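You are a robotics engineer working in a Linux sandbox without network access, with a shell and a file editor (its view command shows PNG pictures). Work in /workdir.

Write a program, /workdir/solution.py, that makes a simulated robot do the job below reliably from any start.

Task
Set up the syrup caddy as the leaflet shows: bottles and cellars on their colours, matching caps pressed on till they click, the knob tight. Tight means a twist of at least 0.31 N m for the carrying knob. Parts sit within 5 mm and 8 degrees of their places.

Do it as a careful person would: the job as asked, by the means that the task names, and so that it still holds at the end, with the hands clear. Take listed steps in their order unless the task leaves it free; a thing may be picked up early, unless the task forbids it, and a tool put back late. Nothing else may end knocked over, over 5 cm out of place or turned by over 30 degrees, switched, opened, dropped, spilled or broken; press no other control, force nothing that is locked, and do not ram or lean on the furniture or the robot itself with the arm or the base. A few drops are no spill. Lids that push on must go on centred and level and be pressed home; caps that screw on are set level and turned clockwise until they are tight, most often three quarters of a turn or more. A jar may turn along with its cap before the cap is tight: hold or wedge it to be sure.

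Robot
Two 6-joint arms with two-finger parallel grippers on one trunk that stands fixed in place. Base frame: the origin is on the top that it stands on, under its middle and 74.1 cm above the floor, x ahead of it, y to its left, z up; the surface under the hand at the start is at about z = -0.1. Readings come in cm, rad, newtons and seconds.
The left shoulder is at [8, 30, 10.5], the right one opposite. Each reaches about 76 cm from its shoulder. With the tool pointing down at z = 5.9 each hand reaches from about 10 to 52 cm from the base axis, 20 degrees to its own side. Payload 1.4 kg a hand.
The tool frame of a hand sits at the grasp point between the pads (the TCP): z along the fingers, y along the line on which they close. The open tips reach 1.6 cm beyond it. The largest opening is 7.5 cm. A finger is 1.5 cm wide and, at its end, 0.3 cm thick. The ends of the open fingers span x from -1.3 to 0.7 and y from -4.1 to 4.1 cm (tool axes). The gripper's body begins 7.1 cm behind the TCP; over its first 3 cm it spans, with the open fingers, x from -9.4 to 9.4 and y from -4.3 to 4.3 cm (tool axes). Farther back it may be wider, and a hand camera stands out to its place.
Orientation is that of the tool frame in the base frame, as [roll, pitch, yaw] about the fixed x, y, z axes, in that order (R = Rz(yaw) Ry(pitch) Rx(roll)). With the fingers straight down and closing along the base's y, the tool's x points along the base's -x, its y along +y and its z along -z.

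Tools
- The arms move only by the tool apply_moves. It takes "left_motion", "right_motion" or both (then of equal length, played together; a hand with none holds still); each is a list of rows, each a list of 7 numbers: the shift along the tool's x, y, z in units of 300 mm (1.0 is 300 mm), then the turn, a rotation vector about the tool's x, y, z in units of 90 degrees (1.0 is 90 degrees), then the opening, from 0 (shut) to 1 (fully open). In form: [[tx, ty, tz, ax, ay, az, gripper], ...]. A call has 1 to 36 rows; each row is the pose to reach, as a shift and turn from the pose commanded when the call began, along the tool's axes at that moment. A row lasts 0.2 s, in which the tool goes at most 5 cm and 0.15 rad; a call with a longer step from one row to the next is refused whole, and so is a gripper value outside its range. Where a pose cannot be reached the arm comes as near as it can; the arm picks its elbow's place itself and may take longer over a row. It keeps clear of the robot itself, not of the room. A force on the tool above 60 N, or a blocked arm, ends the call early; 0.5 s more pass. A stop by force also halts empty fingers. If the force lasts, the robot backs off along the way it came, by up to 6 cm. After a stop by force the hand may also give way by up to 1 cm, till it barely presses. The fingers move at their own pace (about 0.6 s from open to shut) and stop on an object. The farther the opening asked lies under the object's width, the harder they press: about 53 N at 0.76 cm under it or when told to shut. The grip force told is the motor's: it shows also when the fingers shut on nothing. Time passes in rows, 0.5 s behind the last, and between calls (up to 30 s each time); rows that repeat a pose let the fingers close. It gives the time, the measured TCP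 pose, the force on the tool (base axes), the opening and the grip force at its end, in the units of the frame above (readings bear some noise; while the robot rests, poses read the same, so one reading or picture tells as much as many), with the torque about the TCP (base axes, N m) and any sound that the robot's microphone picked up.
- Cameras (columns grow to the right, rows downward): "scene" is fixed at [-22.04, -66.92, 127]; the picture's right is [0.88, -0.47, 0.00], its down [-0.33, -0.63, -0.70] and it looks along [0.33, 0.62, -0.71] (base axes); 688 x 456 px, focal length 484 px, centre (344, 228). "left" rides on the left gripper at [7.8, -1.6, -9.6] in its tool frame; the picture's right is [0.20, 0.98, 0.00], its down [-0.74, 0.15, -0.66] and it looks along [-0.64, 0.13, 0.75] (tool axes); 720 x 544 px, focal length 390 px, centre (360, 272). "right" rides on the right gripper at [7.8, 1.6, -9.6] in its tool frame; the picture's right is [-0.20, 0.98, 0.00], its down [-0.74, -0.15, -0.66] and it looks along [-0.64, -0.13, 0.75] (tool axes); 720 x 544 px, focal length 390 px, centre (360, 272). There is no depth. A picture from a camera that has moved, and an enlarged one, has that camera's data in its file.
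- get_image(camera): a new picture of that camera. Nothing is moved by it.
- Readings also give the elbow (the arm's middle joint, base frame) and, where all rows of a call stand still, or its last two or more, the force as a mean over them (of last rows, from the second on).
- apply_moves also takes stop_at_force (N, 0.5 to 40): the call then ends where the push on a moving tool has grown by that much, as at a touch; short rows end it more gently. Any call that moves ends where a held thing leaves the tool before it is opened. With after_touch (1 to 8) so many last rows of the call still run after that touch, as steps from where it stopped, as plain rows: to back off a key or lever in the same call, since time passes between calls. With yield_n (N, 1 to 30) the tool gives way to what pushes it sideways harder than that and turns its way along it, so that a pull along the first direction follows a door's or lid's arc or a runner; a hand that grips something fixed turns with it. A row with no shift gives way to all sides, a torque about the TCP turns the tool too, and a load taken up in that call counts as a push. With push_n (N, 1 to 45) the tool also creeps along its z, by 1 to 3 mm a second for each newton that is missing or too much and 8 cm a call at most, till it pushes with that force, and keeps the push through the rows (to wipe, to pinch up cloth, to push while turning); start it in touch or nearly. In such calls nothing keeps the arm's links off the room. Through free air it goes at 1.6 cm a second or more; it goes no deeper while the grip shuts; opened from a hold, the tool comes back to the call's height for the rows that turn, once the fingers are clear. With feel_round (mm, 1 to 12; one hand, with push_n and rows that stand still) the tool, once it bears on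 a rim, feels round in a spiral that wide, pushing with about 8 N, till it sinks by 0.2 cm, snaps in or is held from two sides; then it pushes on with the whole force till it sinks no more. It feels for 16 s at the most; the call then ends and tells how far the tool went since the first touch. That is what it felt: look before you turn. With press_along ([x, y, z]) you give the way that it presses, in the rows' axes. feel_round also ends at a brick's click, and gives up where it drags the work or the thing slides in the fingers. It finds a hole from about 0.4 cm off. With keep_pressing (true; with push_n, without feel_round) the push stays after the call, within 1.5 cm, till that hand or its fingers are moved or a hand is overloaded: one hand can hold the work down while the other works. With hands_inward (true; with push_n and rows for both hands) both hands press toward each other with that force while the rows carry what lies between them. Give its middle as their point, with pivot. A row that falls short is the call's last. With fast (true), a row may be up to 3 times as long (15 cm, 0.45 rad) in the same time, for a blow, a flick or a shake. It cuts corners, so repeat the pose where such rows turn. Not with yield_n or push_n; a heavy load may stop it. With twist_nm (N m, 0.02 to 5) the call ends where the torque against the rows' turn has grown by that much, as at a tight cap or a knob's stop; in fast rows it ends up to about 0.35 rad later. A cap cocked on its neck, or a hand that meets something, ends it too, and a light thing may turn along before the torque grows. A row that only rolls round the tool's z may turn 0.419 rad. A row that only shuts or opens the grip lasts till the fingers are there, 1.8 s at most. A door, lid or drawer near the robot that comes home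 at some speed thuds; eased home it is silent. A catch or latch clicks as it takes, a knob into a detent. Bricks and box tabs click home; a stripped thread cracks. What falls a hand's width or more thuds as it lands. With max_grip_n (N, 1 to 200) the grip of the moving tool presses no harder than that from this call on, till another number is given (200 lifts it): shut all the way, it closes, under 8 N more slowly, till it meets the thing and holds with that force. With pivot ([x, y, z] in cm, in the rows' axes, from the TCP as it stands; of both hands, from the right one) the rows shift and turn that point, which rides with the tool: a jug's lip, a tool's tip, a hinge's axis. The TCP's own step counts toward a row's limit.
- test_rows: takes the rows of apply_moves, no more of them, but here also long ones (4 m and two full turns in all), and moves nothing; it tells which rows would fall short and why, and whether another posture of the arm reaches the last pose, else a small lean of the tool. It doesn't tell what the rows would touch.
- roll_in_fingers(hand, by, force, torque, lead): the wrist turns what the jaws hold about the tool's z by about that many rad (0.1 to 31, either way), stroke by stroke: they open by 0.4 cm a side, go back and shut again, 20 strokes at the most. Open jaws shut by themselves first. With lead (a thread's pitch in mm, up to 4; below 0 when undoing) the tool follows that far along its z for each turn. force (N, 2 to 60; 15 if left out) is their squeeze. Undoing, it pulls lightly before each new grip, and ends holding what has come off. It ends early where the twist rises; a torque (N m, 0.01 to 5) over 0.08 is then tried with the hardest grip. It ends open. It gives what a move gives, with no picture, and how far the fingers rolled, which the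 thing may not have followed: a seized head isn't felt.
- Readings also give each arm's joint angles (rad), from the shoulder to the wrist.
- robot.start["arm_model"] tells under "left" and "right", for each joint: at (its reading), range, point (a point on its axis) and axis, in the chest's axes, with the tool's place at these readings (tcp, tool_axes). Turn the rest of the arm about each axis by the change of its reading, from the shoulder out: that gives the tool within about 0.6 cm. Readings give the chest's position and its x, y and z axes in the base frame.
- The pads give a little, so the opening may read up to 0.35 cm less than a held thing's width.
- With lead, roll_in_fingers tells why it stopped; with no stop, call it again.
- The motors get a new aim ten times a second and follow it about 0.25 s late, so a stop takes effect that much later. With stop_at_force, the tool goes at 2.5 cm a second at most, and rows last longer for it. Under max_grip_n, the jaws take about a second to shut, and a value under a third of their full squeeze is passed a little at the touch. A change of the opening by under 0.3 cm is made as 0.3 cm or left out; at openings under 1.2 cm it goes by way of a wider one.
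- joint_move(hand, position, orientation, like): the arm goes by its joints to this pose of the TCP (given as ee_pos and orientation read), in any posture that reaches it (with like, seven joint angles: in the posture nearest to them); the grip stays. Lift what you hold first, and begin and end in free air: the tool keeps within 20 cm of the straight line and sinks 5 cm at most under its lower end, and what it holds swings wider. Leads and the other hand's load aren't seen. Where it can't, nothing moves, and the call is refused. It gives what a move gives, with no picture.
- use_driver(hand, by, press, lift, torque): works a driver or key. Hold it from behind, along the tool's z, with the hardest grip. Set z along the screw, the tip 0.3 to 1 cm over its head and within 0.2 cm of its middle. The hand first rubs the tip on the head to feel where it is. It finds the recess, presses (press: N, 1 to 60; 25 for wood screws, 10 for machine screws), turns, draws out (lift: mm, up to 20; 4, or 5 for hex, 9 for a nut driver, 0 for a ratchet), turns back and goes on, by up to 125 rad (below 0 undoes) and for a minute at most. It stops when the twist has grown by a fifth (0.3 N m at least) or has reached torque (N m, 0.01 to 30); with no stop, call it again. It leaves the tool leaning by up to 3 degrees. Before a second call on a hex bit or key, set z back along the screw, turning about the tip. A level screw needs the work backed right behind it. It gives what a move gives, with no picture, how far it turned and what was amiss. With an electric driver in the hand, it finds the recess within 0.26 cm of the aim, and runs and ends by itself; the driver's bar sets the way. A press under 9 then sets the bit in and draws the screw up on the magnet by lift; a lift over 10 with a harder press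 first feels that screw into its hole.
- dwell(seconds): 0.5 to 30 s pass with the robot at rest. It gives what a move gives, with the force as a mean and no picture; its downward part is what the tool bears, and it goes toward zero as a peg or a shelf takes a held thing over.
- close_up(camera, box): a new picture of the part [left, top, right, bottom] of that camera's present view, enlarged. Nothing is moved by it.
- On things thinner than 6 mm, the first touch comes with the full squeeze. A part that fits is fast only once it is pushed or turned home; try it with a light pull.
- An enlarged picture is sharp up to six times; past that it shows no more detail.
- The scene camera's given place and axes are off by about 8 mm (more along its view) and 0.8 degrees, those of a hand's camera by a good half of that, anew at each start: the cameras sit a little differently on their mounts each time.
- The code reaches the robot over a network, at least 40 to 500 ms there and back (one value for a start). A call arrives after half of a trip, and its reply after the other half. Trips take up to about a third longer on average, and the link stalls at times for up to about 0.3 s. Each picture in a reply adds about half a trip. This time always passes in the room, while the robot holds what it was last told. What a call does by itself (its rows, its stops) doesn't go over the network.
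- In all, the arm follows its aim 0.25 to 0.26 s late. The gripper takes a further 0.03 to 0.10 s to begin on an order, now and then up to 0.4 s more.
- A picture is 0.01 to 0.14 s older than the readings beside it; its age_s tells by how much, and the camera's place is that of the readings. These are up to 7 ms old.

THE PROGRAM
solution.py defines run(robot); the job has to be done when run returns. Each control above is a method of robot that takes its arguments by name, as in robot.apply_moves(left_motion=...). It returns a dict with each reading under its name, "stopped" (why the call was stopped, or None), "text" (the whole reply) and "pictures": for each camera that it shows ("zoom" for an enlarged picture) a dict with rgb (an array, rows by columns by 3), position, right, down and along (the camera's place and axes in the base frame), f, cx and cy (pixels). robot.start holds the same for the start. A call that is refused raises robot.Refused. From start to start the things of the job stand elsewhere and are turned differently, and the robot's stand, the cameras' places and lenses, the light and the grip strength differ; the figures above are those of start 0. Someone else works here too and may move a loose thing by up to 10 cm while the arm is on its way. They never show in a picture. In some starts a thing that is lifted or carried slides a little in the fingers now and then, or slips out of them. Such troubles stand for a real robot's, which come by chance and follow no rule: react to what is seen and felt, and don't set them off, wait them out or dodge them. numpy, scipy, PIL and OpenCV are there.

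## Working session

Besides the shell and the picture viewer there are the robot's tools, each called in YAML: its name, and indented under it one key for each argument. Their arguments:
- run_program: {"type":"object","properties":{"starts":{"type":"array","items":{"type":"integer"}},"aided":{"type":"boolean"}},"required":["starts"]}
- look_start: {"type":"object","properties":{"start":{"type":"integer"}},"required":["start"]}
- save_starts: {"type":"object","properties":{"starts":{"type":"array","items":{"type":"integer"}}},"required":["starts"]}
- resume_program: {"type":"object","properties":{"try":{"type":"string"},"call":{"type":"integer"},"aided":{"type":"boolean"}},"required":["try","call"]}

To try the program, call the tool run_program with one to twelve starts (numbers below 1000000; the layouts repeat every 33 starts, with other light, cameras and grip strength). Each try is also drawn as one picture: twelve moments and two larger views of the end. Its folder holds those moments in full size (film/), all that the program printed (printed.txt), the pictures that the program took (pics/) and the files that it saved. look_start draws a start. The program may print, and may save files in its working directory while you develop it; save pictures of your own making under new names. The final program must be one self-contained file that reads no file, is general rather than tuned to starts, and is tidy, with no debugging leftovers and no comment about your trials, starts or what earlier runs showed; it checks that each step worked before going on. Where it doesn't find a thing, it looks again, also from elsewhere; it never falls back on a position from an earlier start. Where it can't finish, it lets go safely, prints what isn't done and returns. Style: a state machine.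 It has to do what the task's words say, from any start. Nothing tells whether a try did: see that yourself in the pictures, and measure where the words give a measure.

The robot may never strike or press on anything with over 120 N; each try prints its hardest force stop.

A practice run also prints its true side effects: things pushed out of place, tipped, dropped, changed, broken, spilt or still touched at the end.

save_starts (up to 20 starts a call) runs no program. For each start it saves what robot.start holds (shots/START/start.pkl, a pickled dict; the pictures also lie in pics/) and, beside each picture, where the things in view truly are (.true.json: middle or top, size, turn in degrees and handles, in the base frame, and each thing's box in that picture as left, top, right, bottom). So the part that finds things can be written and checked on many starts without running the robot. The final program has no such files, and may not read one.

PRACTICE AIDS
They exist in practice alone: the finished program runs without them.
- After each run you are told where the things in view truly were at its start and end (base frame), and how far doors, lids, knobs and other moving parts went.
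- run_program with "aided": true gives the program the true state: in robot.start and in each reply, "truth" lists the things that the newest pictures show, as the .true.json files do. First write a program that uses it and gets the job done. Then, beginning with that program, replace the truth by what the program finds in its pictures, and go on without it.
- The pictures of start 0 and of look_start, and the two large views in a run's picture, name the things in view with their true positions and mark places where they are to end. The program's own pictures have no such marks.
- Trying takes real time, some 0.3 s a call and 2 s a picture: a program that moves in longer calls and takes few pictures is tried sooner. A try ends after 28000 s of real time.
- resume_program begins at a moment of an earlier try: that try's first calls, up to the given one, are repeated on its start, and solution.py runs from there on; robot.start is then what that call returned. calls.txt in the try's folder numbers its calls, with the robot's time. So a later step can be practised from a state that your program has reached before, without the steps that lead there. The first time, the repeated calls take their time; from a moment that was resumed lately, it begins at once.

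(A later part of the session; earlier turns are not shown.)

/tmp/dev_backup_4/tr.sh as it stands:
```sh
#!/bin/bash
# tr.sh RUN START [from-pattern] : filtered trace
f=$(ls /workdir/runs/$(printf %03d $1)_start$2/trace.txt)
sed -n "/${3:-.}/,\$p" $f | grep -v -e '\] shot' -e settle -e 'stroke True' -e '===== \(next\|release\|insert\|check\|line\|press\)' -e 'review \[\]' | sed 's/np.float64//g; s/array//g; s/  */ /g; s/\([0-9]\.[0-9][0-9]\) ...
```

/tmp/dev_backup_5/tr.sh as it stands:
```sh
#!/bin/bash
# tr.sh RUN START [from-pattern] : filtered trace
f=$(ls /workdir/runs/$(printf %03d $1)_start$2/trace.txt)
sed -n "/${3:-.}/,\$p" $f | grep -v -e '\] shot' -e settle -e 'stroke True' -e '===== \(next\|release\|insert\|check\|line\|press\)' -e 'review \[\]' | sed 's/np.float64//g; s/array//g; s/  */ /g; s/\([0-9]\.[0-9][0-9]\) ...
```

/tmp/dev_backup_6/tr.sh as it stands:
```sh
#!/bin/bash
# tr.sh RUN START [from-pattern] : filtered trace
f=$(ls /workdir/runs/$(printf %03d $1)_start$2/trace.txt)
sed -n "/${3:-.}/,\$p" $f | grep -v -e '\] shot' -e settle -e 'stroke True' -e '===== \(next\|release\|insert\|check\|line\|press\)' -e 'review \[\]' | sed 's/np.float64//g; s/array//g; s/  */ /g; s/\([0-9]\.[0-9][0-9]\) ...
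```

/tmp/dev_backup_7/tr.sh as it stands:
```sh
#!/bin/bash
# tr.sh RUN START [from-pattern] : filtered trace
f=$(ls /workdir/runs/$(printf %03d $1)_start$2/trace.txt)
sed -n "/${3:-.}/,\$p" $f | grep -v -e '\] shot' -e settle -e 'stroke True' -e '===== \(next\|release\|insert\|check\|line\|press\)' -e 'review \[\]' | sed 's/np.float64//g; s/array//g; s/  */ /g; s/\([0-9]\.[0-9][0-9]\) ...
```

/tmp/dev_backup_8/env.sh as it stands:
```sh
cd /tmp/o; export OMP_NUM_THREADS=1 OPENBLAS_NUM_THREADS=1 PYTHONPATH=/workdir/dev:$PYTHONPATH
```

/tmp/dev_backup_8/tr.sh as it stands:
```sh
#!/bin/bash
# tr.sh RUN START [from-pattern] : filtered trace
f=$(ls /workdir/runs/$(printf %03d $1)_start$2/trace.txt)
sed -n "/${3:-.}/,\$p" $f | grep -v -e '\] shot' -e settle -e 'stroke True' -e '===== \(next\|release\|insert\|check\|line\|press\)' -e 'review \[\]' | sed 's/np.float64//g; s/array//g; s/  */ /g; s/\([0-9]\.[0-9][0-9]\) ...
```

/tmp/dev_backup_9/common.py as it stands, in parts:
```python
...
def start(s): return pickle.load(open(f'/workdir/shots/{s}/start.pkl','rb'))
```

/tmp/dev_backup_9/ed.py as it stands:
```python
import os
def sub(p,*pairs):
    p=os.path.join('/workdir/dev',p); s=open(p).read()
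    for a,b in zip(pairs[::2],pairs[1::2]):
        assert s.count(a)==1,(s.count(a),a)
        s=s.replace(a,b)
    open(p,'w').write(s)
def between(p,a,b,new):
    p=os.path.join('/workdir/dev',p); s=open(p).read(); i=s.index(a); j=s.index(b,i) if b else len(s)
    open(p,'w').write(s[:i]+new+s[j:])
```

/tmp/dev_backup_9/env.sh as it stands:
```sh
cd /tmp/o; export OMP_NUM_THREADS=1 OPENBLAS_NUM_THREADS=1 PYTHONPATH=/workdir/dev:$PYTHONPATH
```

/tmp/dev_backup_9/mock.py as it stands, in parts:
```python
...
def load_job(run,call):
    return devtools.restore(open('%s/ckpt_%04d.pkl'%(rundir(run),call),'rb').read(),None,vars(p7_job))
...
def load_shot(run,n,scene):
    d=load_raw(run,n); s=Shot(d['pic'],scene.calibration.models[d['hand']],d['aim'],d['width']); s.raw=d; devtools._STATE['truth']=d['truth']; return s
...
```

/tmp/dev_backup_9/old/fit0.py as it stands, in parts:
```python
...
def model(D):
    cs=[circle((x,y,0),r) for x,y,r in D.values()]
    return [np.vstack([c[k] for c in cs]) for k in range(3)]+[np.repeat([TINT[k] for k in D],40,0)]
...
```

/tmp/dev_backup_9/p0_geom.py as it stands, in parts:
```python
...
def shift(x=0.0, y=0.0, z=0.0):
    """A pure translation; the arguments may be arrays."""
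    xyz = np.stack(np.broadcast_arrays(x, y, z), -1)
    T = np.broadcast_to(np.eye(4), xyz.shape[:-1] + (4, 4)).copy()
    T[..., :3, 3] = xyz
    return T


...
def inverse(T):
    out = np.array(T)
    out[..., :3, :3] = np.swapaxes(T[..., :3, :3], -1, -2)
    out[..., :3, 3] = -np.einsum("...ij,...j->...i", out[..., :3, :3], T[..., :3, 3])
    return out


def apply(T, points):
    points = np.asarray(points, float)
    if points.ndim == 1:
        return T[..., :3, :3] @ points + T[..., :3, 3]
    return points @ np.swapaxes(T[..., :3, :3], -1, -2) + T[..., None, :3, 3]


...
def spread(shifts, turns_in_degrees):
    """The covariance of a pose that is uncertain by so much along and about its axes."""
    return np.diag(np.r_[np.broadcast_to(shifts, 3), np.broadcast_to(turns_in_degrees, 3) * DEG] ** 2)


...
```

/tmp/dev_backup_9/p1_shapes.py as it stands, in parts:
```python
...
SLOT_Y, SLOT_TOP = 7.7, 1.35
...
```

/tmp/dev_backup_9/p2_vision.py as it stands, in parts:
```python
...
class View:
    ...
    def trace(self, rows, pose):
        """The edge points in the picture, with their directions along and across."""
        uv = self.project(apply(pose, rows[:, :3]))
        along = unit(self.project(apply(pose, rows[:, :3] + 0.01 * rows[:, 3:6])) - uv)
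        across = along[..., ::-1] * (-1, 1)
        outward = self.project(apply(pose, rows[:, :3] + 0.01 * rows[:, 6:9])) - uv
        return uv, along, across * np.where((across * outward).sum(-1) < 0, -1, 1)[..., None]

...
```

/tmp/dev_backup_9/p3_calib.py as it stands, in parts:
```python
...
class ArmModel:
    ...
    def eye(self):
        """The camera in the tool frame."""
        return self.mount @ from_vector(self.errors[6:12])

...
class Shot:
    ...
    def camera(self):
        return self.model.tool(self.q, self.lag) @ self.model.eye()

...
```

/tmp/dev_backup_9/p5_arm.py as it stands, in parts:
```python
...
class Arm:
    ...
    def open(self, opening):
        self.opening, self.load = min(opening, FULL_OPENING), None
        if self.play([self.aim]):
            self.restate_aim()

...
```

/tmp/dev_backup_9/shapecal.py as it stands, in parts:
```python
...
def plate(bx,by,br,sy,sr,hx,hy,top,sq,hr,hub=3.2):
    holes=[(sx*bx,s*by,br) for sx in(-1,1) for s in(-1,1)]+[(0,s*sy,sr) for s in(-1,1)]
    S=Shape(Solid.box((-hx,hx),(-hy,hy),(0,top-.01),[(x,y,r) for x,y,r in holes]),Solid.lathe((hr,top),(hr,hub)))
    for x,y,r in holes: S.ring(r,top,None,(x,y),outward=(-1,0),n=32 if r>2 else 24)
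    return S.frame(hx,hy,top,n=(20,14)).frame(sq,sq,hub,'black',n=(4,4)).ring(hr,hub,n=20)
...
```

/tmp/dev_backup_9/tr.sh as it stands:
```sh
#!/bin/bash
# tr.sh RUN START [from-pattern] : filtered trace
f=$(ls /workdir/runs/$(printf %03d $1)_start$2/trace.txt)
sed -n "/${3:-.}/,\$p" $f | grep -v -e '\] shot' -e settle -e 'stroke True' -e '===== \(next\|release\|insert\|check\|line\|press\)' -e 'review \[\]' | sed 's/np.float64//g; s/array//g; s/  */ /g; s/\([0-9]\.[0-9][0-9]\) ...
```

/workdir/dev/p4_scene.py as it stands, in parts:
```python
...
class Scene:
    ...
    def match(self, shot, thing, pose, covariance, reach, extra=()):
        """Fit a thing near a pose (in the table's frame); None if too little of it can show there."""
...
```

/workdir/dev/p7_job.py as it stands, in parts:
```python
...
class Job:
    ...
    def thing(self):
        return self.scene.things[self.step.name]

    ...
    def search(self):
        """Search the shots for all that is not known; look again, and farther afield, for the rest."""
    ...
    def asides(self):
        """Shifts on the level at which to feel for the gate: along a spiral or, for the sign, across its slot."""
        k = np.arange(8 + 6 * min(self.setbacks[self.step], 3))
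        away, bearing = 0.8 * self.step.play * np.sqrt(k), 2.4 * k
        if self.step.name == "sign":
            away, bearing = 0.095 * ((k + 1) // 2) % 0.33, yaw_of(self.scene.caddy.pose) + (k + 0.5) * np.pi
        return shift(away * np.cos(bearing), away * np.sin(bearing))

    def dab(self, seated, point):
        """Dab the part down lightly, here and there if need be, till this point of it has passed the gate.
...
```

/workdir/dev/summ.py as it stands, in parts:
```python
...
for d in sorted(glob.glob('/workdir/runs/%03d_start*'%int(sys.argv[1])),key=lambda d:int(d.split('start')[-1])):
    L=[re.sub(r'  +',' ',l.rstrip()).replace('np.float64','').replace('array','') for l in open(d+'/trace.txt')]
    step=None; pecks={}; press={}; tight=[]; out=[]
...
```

```bash
cd /workdir/dev; W=170 ./tr.sh 51 214 | grep -v -e follow -e review | head -60; python build.py dev "stop=sign" resume 50:214 596
```

```text
[676|1468|2] ===== survey yellow cap
[676|1468|2] memory 106.66
[676|1468|2] toppled yellow cap []
[684|1490|7] find yellow cap [(0.42, [23.2, 41.1]), (0.0, [24.2, 39.7]), (0.0, [22.6, 39.7]), (0.0, [24.8, 41.8]), (0.16, [22.9, 41.2]), (0.08, [23.3, 42.1]), (0.0, [22.5
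[684|1490|7] askew 0.81 [23.13 41.3 0.82] 12.23 [ 22.9 40.7 0.2 126. 12. ]
[684|1490|8] at yellow cap [23.14 41.31 0.8 -0.83] [ 22.9 40.7 0.2 126. 12. ]
[684|1490|8] at green cap [32.36 11.26 9.58 5.88] [ 32.2 11. 9.6 171. 0. ]
[684|1490|8] ===== pick yellow cap
[684|1490|11] grasp left rank 0 score -1.06 tilt 8 take -0.47 set -0.55 slide 0.0 False
[687|1507|12] hover (101, 0.94) [-0. -0.01 0. 0. -0. -0. ]
[689|1510|12] hover (101, 0.81) [-0.01 -0.02 -0. 0. -0. -0. ]
[691|1514|12] gripped 3.70 3.80 28.20 [ 0.03 0.11 -0.03]
[694|1522|13] in hand (55, 0.64, ([ 0.1 , 0.01, 0.03, -0.16, -0.2 , -0.01])) (56, 0.64, ([ 0.1 , 0.01, 0.03, -0.19, -0.23, -0. ])) [21.2 3.8 11.8 78. 0. ]
[696|1525|14] in hand (58, 0.66, ([ 0. , 0.01, 0. , -0.23, 0.13, 0.01])) (58, 0.67, ([-0. , 0.01, 0. , -0.17, 0.13, -0.01])) [21.1 3.7 11.9 78. 0. ]
[700|1533|15] peck [0. 0.] [-0.04 -0. 0.19] [-0.05 -0.05 -0.5 ] [ 0.8 0.2 -0.4]
[700|1533|15] to spot [5.58 3.73]
[701|1535|15] down 0.00 [-0.13 -0.04 0.11] [ 0.3 -1.2 1.3]
[703|1538|15] press 12 [-0.2 -0.02 -0.03] [ 0.13 -0.04 -0.26] [-0.6 -0.3 11.6] 3.63
[704|1540|15] press 20 [-0.1 0.08 -0.13] [ 0.4 0.15 -0.22] [-1.2 0.1 17.9] 3.63
[705|1541|15] press 27 [-0.18 0.22 -0.5 ] [ 1.11 0.29 -0.25] [-1.5 -0.1 24.4] 3.63
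[706|1543|15] heard ['heard: snap']
[706|1543|15] press 34 [-0.26 0.19 -0.75] [ 1.28 0.54 -0.31] [-0.6 -1.1 28.3] 3.63
[710|1548|16] check (93, 0.81, 18) [-0.08 0.02 -0. ] 0.20 [20.9 3.7 9.6 78. 0. ] [26.58 7.3 0. 6. 0. ]
[710|1548|17] ===== pick sign
[710|1548|17] grasp right rank 0 score -1.16 tilt 24 take -0.19 set -0.71 slide 0.0 False
[714|1564|19] hover (81, 0.92) [-0. 0.03 0.02 -0. -0. -0. ]
[716|1567|19] hover (84, 0.86) [ 0. 0. 0. -0. -0. 0.]
[719|1573|19] gripped 0.33 0.40 29.90 [-0.03 0.04 -0.21]
[721|1581|20] LAGS [-0.17 2.13 -3.25 1.53 0.57 0.32]
[724|1584|20] in hand (39, 0.87, ([ 0.07, 0.06, 0.07, -0.47, -0.07, 0.23])) (39, 0.9, ([-0.03, 0.05, 0.16, -0.61, 0.42, 0.16])) [ 25.4 15.1 3.7 -174. 1. ]
[726|1587|21] in hand (40, 0.93, ([-0.02, 0. , 0.01, 0. , 0.12, -0.11])) (41, 0.93, ([-0.02, -0. , 0.02, -0.03, 0.15, -0.08])) [ 25.7 15. 3.6 -174. 0. ]
[726|1587|23] corner -1 -5.14 1.09
[730|1598|23] peck [-0. 0.] [-0.15 0. 0.28] [-0.22 0.18 -0.05] [0.9 3.6 4. ]
[734|1605|23] peck [ 0.01 -0.09] [ 0.16 -0.18 0.23] [ 0.02 -0.03 -0.03] [0.6 1.4 2.5]
[738|1613|23] peck [-0.01 0.09] [-0.06 0.06 0.05] [-0.04 0.16 0. ] [1. 4.1 3. ]
[742|1620|23] peck [ 0.02 -0.19] [-0.02 -0.12 0.62] [-0.08 -0.13 -0.03] [0. 3.7 4.4]
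[746|1628|23] peck [-0.02 0.19] [-0.02 0.16 0.13] [-0.1 0.23 -0.05] [0.2 2.2 3.4]
[750|1635|23] peck [ 0.03 -0.28] [-0.13 -0.25 0.28] [-0.11 -0.26 -0.08] [0.7 1.7 3.1]
[754|1643|23] peck [-0.03 0.28] [-0.09 0.25 0.32] [-0.13 0.3 -0.06] [0.4 1. 3.2]
[758|1650|23] peck [ 0.01 -0.05] [ 0.09 -0.23 0.12] [ 0.08 0.01 -0.63] [0.2 1.1 1.6]
[759|1654|23] stood [-0.06 0.02 -0.27] [-0.9 -2.5 -1. ]
[759|1654|23] to spot [0. 0.]
[760|1655|23] down 0.00 [-0.04 0.02 0.01] [1.3 3.4 1. ]
[763|1658|25] check (81, 0.80, 0) [-0.04 -0.03 -0.02] 0.47 [ 25.7 14.9 1.2 -174. 0. ] [26.58 7.3 0. 6. 0. ]
[765|1665|26] check (47, 1.0, 7) [-0.07 -0.05 -0.02] 0.26 [ 25.7 14.9 1.2 -174. 0. ] [26.58 7.3 0. 6. 0. ]
[765|1665|26] ===== finish None
[766|1672|27] ===== report None
[766|1672|27] memory 312.35
try 050_start214 call 596
2487 lines
```

resume_program:
  try: "050_start214"
  call: 596
  aided: true

```text
start 214: the program ran to its end; ended at 1378 s after 53 calls; force stops 0; side effects: none; picture: runs/052_start214/film.png
truly, at the start (base frame, cm): syrup caddy base middle [26.4, 8.1, 7.2], turned 8.0 degrees; maple syrup bottle middle [42.0, 27.7, 5.2], turned -79.0 degrees; cherry syrup bottle middle [39.3, 41.5, 5.2], turned -79.0 degrees; blueberry syrup bottle middle [40.6, 34.6, 5.2], turned -79.0 degrees; apple syrup bottle middle [29.3, 40.5, 5.2], turned -152.0 degrees; small salt cellar middle [21.2, 34.8, 4.1], turned -79.0 degrees; small pepper cellar middle [24.1, 28.4, 4.1], turned -165.0 degrees; guide plate middle [45.8, -9.8, 2.9], turned -81.0 degrees; short spacer middle [32.4, -12.9, 1.7], turned -135.0 degrees; long spacer middle [37.4, -18.0, 3.4], turned -78.0 degrees; hotcake sign middle [32.5, -23.7, 4.1], turned -78.0 degrees; yellow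 pour cap middle [22.2, 40.2, 2.0], turned 122.0 degrees; red pour cap middle [29.7, 23.2, 2.0], turned 170.0 degrees; blue pour cap middle [28.9, 32.2, 2.0], turned -79.0 degrees; green pour cap middle [34.5, 33.7, 2.0], turned 107.0 degrees; carrying knob middle [42.0, -25.1, 2.3], turned -132.0 degrees
truly, at the end (base frame, cm): syrup caddy base middle [26.5, 8.1, 7.2], turned 6.0 degrees; maple syrup bottle middle [21.0, 3.8, 6.0], turned 154.0 degrees; cherry syrup bottle middle [32.9, 4.9, 6.0], turned 119.0 degrees; blueberry syrup bottle middle [20.3, 9.9, 6.0], turned 25.0 degrees; apple syrup bottle middle [32.2, 11.0, 6.0], turned 171.0 degrees; small salt cellar middle [27.1, 3.2, 4.9], turned -111.0 degrees; small pepper cellar middle [26.1, 11.4, 4.9], turned 109.0 degrees; guide plate middle [26.6, 7.3, 5.4], turned 6.0 degrees; long spacer middle [26.6, 7.3, 10.0], turned -24.0 degrees; hotcake sign middle [32.5, -23.7, 4.1], turned -78.0 degrees; red pour cap middle [32.9, 4.9, 11.2], turned -109.0 degrees; blue pour cap middle [20.3, 9.9, 11.2], turned -118.0 degrees; green pour cap middle [32.2, 11.0, 11.2], turned 171.0 degrees; carrying knob middle [26.6, 7.3, 15.0], turned -26.0 degrees; teal t-shirt middle [38.7, -41.5, 2.1], its own corners (two of the hem, then the upper outer ends) [[35.4, -37.0, 0.3], [39.3, -41.7, 0.1], [33.3, -45.9, 0.1], [49.1, -34.9, 0.1]], the middle of its top edge [43.0, -45.2, 0.1], 22% lying open; grey drying tray middle [31.8, 32.8, 0.5], turned -79.0 degrees
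```

```bash
cd /workdir/dev; W=170 ./tr.sh 52 214 | grep -e grasp -e gripped -e TROUBLE -e "in hand" -e check
```

```text
[596|1267|6] grasp left rank 1 score -1.23 tilt 8 take -0.46 set -0.23 slide 0.0 False
[602|1285|7] gripped 3.72 3.80 27.60 [ 0.07 0.01 -0.05]
[606|1297|8] in hand (75, 0.69, ([ 0.19, 0.02, 0.1 , -0.2 , -0.8 , 0.01])) (73, 0.62, ([ 0.18, 0.02, 0.11, -0.16, -0.79, 0. ])) [ 21.3 4.1 11.7 -103. 1. ]
[609|1302|9] in hand (75, 0.68, ([ 0.02, -0. , -0.02, -0.2 , -0.24, -0. ])) (73, 0.68, ([ 0.02, -0. , -0.02, -0.18, -0.3 , -0.04])) [ 20.9 3.7 11.8 -104. 1. ]
[622|1323|11] check (101, 0.83, 19) [ 0.01 -0.06 -0.04] 0.85 [ 21. 3.8 9.6 -104. 0. ] [26.58 7.3 0. 6. 0. ]
[622|1323|14] grasp left rank 0 score -0.61 tilt 8 take -0.34 set -0.23 slide 0.0 False
[629|1342|15] gripped 3.63 3.80 28.70 [-0.06 0.09 -0.15]
[632|1348|15] in hand (66, 0.52, ([ 0.06, 0.02, 0.03, -0.17, 0.08, 0. ])) (66, 0.52, ([ 0.06, 0.02, 0.03, -0.14, 0.2 , -0. ])) [ 32.2 11.2 11.9 171. 0. ]
[634|1351|16] in hand (66, 0.55, ([ 0. , 0. , 0. , -0.09, 0.08, -0. ])) (66, 0.56, ([ 0. , 0. , -0. , -0.09, 0.09, -0.01])) [ 32.2 10.8 12. 171. 0. ]
[649|1378|18] check (101, 0.75, 20) [ 0.03 0.12 -0. ] 0.35 [ 32.2 11. 9.6 171. 0. ] [26.58 7.3 0. 6. 0. ]
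```

```bash
cd /workdir/dev; python - <<'E'
from ed import *
between('p7_job.py','    def asides(self):','            T = aside @ seated','''    def dab(self, seated, point):
        """Dab the part down lightly, along a spiral if need be, till this point of it has passed the gate.

        Gives the shift on the level at which it did, and by how much the joints trail their aim there."""
        arm, step = self.arm, self.step
        for k in range(8 + 6 * min(self.setbacks[step], 3)):
            aside = shift(*0.8 * step.play * np.sqrt(k) * np.array([np.cos(2.4 * k), np.sin(2.4 * k)]))
''')
E
. env.sh; cat > sg3.py <<'E'
from mock import *
import re,sys
builtins.trace=lambda *a:None
for R in (41,46,50):
  for d in sorted(glob.glob('/workdir/runs/%03d_start*'%R)):
    n=d.split('start')[-1]; txt=open(d+'/trace.txt').read(); run='%s:%s'%(R,n)
    m=re.search(r'\[(\d+)\|[^\]]*\] ===== insert sign',txt)
    if not m: continue
    k=int(re.findall(r'shot (\d+)',txt[:m.start()])[-1]); pecks=txt[m.end():].count('] peck')
    job,_=load_job(run,int(m[1])); S=job.scene; arm=job.arm; shot=load_shot(run,k,S); C=S.caddy
    old=S.calibration.shots[-1]; cam=shot.camera()@old.slip
    ex=[(job.thing.shape,inverse(arm.model.eye())@arm.load_pose,.1)]
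    f=S.match(shot,C,C.pose,spread((.3,.3,.03),(.15,.15,1.5)),.5,ex)
    P=(0,SLOT_Y,SLOT_TOP); off=lambda pose:(apply(inverse(C.pose)@cam@pose,P)-P)[:2]
    sg=old.sightings.get(C.mark)
    print(n,'pecks',pecks,'free',f and (f.seen,round(f.quality,2),off(f.pose)),'used',sg and (off(inverse(sg[0])),round(sg[2],2)),'plate',(inverse(C.pose)@S.plate.pose)[:2,3],flush=True)
E
python sg3.py | sed 's/np.float64//g; s/array//g'
```

```text
132 pecks 1 free (46, (0.7), ([0.  , 0.24])) used None plate [0.07 0.03]
133 pecks 2 free None used None plate [-0.05 -0.01]
134 pecks 6 free (31, (0.9), ([0.  , 0.01])) used (([0.  , 0.01]), (0.94)) plate [-0.02  0.01]
137 pecks 5 free (44, (0.75), ([0.6 , 0.01])) used (([-0.08,  0.  ]), (0.79)) plate [-0.18 -0.06]
140 pecks 1 free (40, (0.62), ([-0.18, -0.  ])) used (([ 0.01, -0.  ]), (0.93)) plate [-0.23  0.03]
143 pecks 3 free (49, (0.88), ([-0.01,  0.  ])) used (([-0.01,  0.  ]), (0.94)) plate [-0.11 -0.13]
145 pecks 1 free (31, (0.94), ([-0.  ,  0.01])) used (([0., 0.]), (0.97)) plate [-0.02 -0.02]
147 pecks 2 free None used None plate [-0.12 -0.07]
148 pecks 1 free (44, (0.86), ([ 0.19, -0.01])) used (([-0.06, -0.  ]), (0.92)) plate [ 0.1  -0.01]
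151 pecks 1 free (31, (0.97), ([ 0.01, -0.  ])) used (([ 0.01, -0.  ]), (0.93)) plate [-0.02 -0.01]
169 pecks 3 free (44, (0.84), ([-0.2 , -0.01])) used (([ 0., -0.]), (0.86)) plate [-0.19 -0.01]
170 pecks 3 free (44, (0.82), ([-0.02,  0.  ])) used (([-0.03,  0.01]), (0.9)) plate [-0.08 -0.02]
171 pecks 4 free (45, (0.98), ([-0.01,  0.01])) used (([-0.01,  0.01]), (0.97)) plate [ 0.05 -0.05]
172 pecks 1 free (30, (0.97), ([-0.01,  0.01])) used (([-0.01,  0.  ]), (0.95)) plate [-0.11 -0.12]
174 pecks 1 free (33, (0.97), ([-0.01,  0.  ])) used (([-0.01,  0.  ]), (0.91)) plate [-0.04 -0.05]
175 pecks 1 free (29, (0.9), ([ 0., -0.])) used (([ 0., -0.]), (0.91)) plate [-0.29 -0.03]
177 pecks 3 free (32, (1.0), ([-0.  ,  0.01])) used (([-0.01,  0.01]), (0.89)) plate [ 0.02 -0.04]
179 pecks 3 free (45, (1.0), ([-0.02, -0.  ])) used (([-0.01, -0.  ]), (0.93)) plate [ 0.02 -0.04]
182 pecks 4 free (26, (0.85), ([0.05, 0.07])) used None plate [-0.1   0.08]
183 pecks 3 free (44, (0.91), ([-0.,  0.])) used (([-0.,  0.]), (0.94)) plate [0.03 0.03]
184 pecks 10 free None used None plate [-0.02 -0.04]
198 pecks 19 free (44, (0.91), ([-0.01,  0.01])) used (([-0.02,  0.01]), (0.96)) plate [ 0.01 -0.2 ]
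199 pecks 3 free (47, (0.96), ([0.01, 0.  ])) used (([-0.01, -0.  ]), (0.97)) plate [-0.1   0.02]
200 pecks 16 free (47, (0.68), ([-0.07,  0.01])) used (([-0.04, -0.  ]), (0.91)) plate [0.12 0.05]
203 pecks 1 free (43, (0.7), ([-0., -0.])) used (([-0.01, -0.  ]), (0.9)) plate [-0.04 -0.03]
206 pecks 9 free (51, (0.69), ([-0.22, -0.01])) used (([ 0.03, -0.  ]), (0.83)) plate [-0.12  0.01]
208 pecks 1 free None used None plate [-0.02 -0.01]
209 pecks 7 free (31, (0.94), ([ 0.03, -0.07])) used (([ 0.03, -0.08]), (0.82)) plate [-0.19 -0.09]
211 pecks 12 free (49, (0.96), ([ 0., -0.])) used (([ 0., -0.]), (0.96)) plate [-0.04 -0.08]
213 pecks 2 free None used None plate [-0.04  0.02]
215 pecks 1 free None used None plate [ 0.02 -0.04]
216 pecks 2 free None used (([-0.1,  0.1]), (0.79)) plate [ 0.09 -0.11]
```

```bash
cd /workdir/dev; ls -la; cat build.py; wc -l p*.py
```

```text
total 276
drwxr-xr-x 3 agent agent  4096 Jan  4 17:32 .
drwxr-xr-x 8 agent agent  4096 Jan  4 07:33 ..
-rw-r--r-- 1 agent agent  1558 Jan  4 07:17 build.py
-rw-r--r-- 1 agent agent   321 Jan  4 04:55 common.py
-rw-r--r-- 1 agent agent  4719 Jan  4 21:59 devtools.py
-rw-r--r-- 1 agent agent   387 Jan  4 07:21 ed.py
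-rw-r--r-- 1 agent agent    95 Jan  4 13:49 env.sh
-rw-r--r-- 1 agent agent   803 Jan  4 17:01 judge.py
-rw-r--r-- 1 agent agent  3240 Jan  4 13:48 mock.py
-rw-r--r-- 1 agent agent   705 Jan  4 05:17 mont.py
drwxr-xr-x 2 agent agent  4096 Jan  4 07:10 old
-rw-r--r-- 1 agent agent  7166 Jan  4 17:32 p0_geom.py
-rw-r--r-- 1 agent agent 15337 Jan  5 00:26 p1_shapes.py
-rw-r--r-- 1 agent agent  9592 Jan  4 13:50 p2_vision.py
-rw-r--r-- 1 agent agent  9540 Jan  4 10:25 p3_calib.py
-rw-r--r-- 1 agent agent 23300 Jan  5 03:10 p4_scene.py
-rw-r--r-- 1 agent agent  6890 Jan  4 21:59 p5_arm.py
-rw-r--r-- 1 agent agent 28978 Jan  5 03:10 p6_plan.py
-rw-r--r-- 1 agent agent 27982 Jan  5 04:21 p7_job.py
-rw-r--r-- 1 agent agent   465 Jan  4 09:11 rt.py
-rw-r--r-- 1 agent agent  4802 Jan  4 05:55 shapecal.py
-rw-r--r-- 1 agent agent   375 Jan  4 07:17 show.py
-rw-r--r-- 1 agent agent  1121 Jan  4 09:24 summ.py
-rw-r--r-- 1 agent agent   502 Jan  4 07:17 t1.py
-rw-r--r-- 1 agent agent   803 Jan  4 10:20 t10.py
-rw-r--r-- 1 agent agent   642 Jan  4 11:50 t11.py
-rw-r--r-- 1 agent agent  1802 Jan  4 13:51 t2.py
-rw-r--r-- 1 agent agent  1723 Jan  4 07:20 t3.py
-rw-r--r-- 1 agent agent  2042 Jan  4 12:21 t4.py
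-rw-r--r-- 1 agent agent  1090 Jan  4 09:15 t5.py
-rw-r--r-- 1 agent agent   620 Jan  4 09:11 t6.py
-rw-r--r-- 1 agent agent   587 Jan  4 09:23 t7.py
-rw-r--r-- 1 agent agent   377 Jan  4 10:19 t8.py
-rw-r--r-- 1 agent agent   728 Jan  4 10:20 t9.py
-rwxr-xr-x 1 agent agent   373 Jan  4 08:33 tr.sh
-rw-r--r-- 1 agent agent  1246 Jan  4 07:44 x1.py
-rw-r--r-- 1 agent agent  1465 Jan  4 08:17 x2.py
-rw-r--r-- 1 agent agent  1449 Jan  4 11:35 x3.py
-rw-r--r-- 1 agent agent  1061 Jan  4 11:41 x4.py
-rw-r--r-- 1 agent agent  1001 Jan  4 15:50 x_topple.py
"""build.py [final | dev [resume RUN CALL] [extra.py]]"""
import sys,glob,re,base64,zlib,os
os.chdir(os.path.dirname(os.path.abspath(__file__)))
args=sys.argv[1:]; final=args[:1]==['final']
out=[]
for f in sorted(glob.glob('p[0-9]_*.py')):
    lines=[l for l in open(f).read().split('\n') if not re.match(r'from p\d_\w+ import',l)]
    if final: lines=[l for l in lines if not l.rstrip().endswith('# DEV')]
    out.append('\n'.join(lines).strip('\n'))
src='\n\n\n'.join(out)+'\n'
if not final:
    src+='\n'+open('devtools.py').read()+'\nCKPT=None\n'
    if 'resume' in args:
        k=args.index('resume'); a,_,b=args[k+1].partition(':'); run=glob.glob('../runs/%03d_start%s'%(int(a),b or '*'))[0]
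        src+='CKPT=%r\n'%base64.b64encode(zlib.compress(open('%s/ckpt_%04d.pkl'%(run,int(args[k+2])),'rb').read()))
        print('try',os.path.basename(run),'call',args[k+2])
    src+='''
STOP=%r
def experiment(job,label): job.work(getattr(job,label))
def run(robot):
    robot=Counting(robot)
    if CKPT: job,label=restore(zlib.decompress(base64.b64decode(CKPT)),robot,globals())
    else:
        pickle.dump({k:v for k,v in robot.start.items()},open('start.pkl','wb')); job,label=Job(robot),'begin'
    try: experiment(job,label)
    except Exception:
        import traceback; trace(traceback.format_exc()); raise
'''%next((a[5:] for a in args if a.startswith('stop=')),'-')
    for a in args:
        if a.endswith('.py'): src+=open(a).read()
compile(src,'solution.py','exec')
open('../solution.py','w').write(src); print(len(src.split('\n')),'lines')
   185 p0_geom.py
   292 p1_shapes.py
   176 p2_vision.py
   191 p3_calib.py
   401 p4_scene.py
   140 p5_arm.py
   464 p6_plan.py
   543 p7_job.py
  2392 total
```

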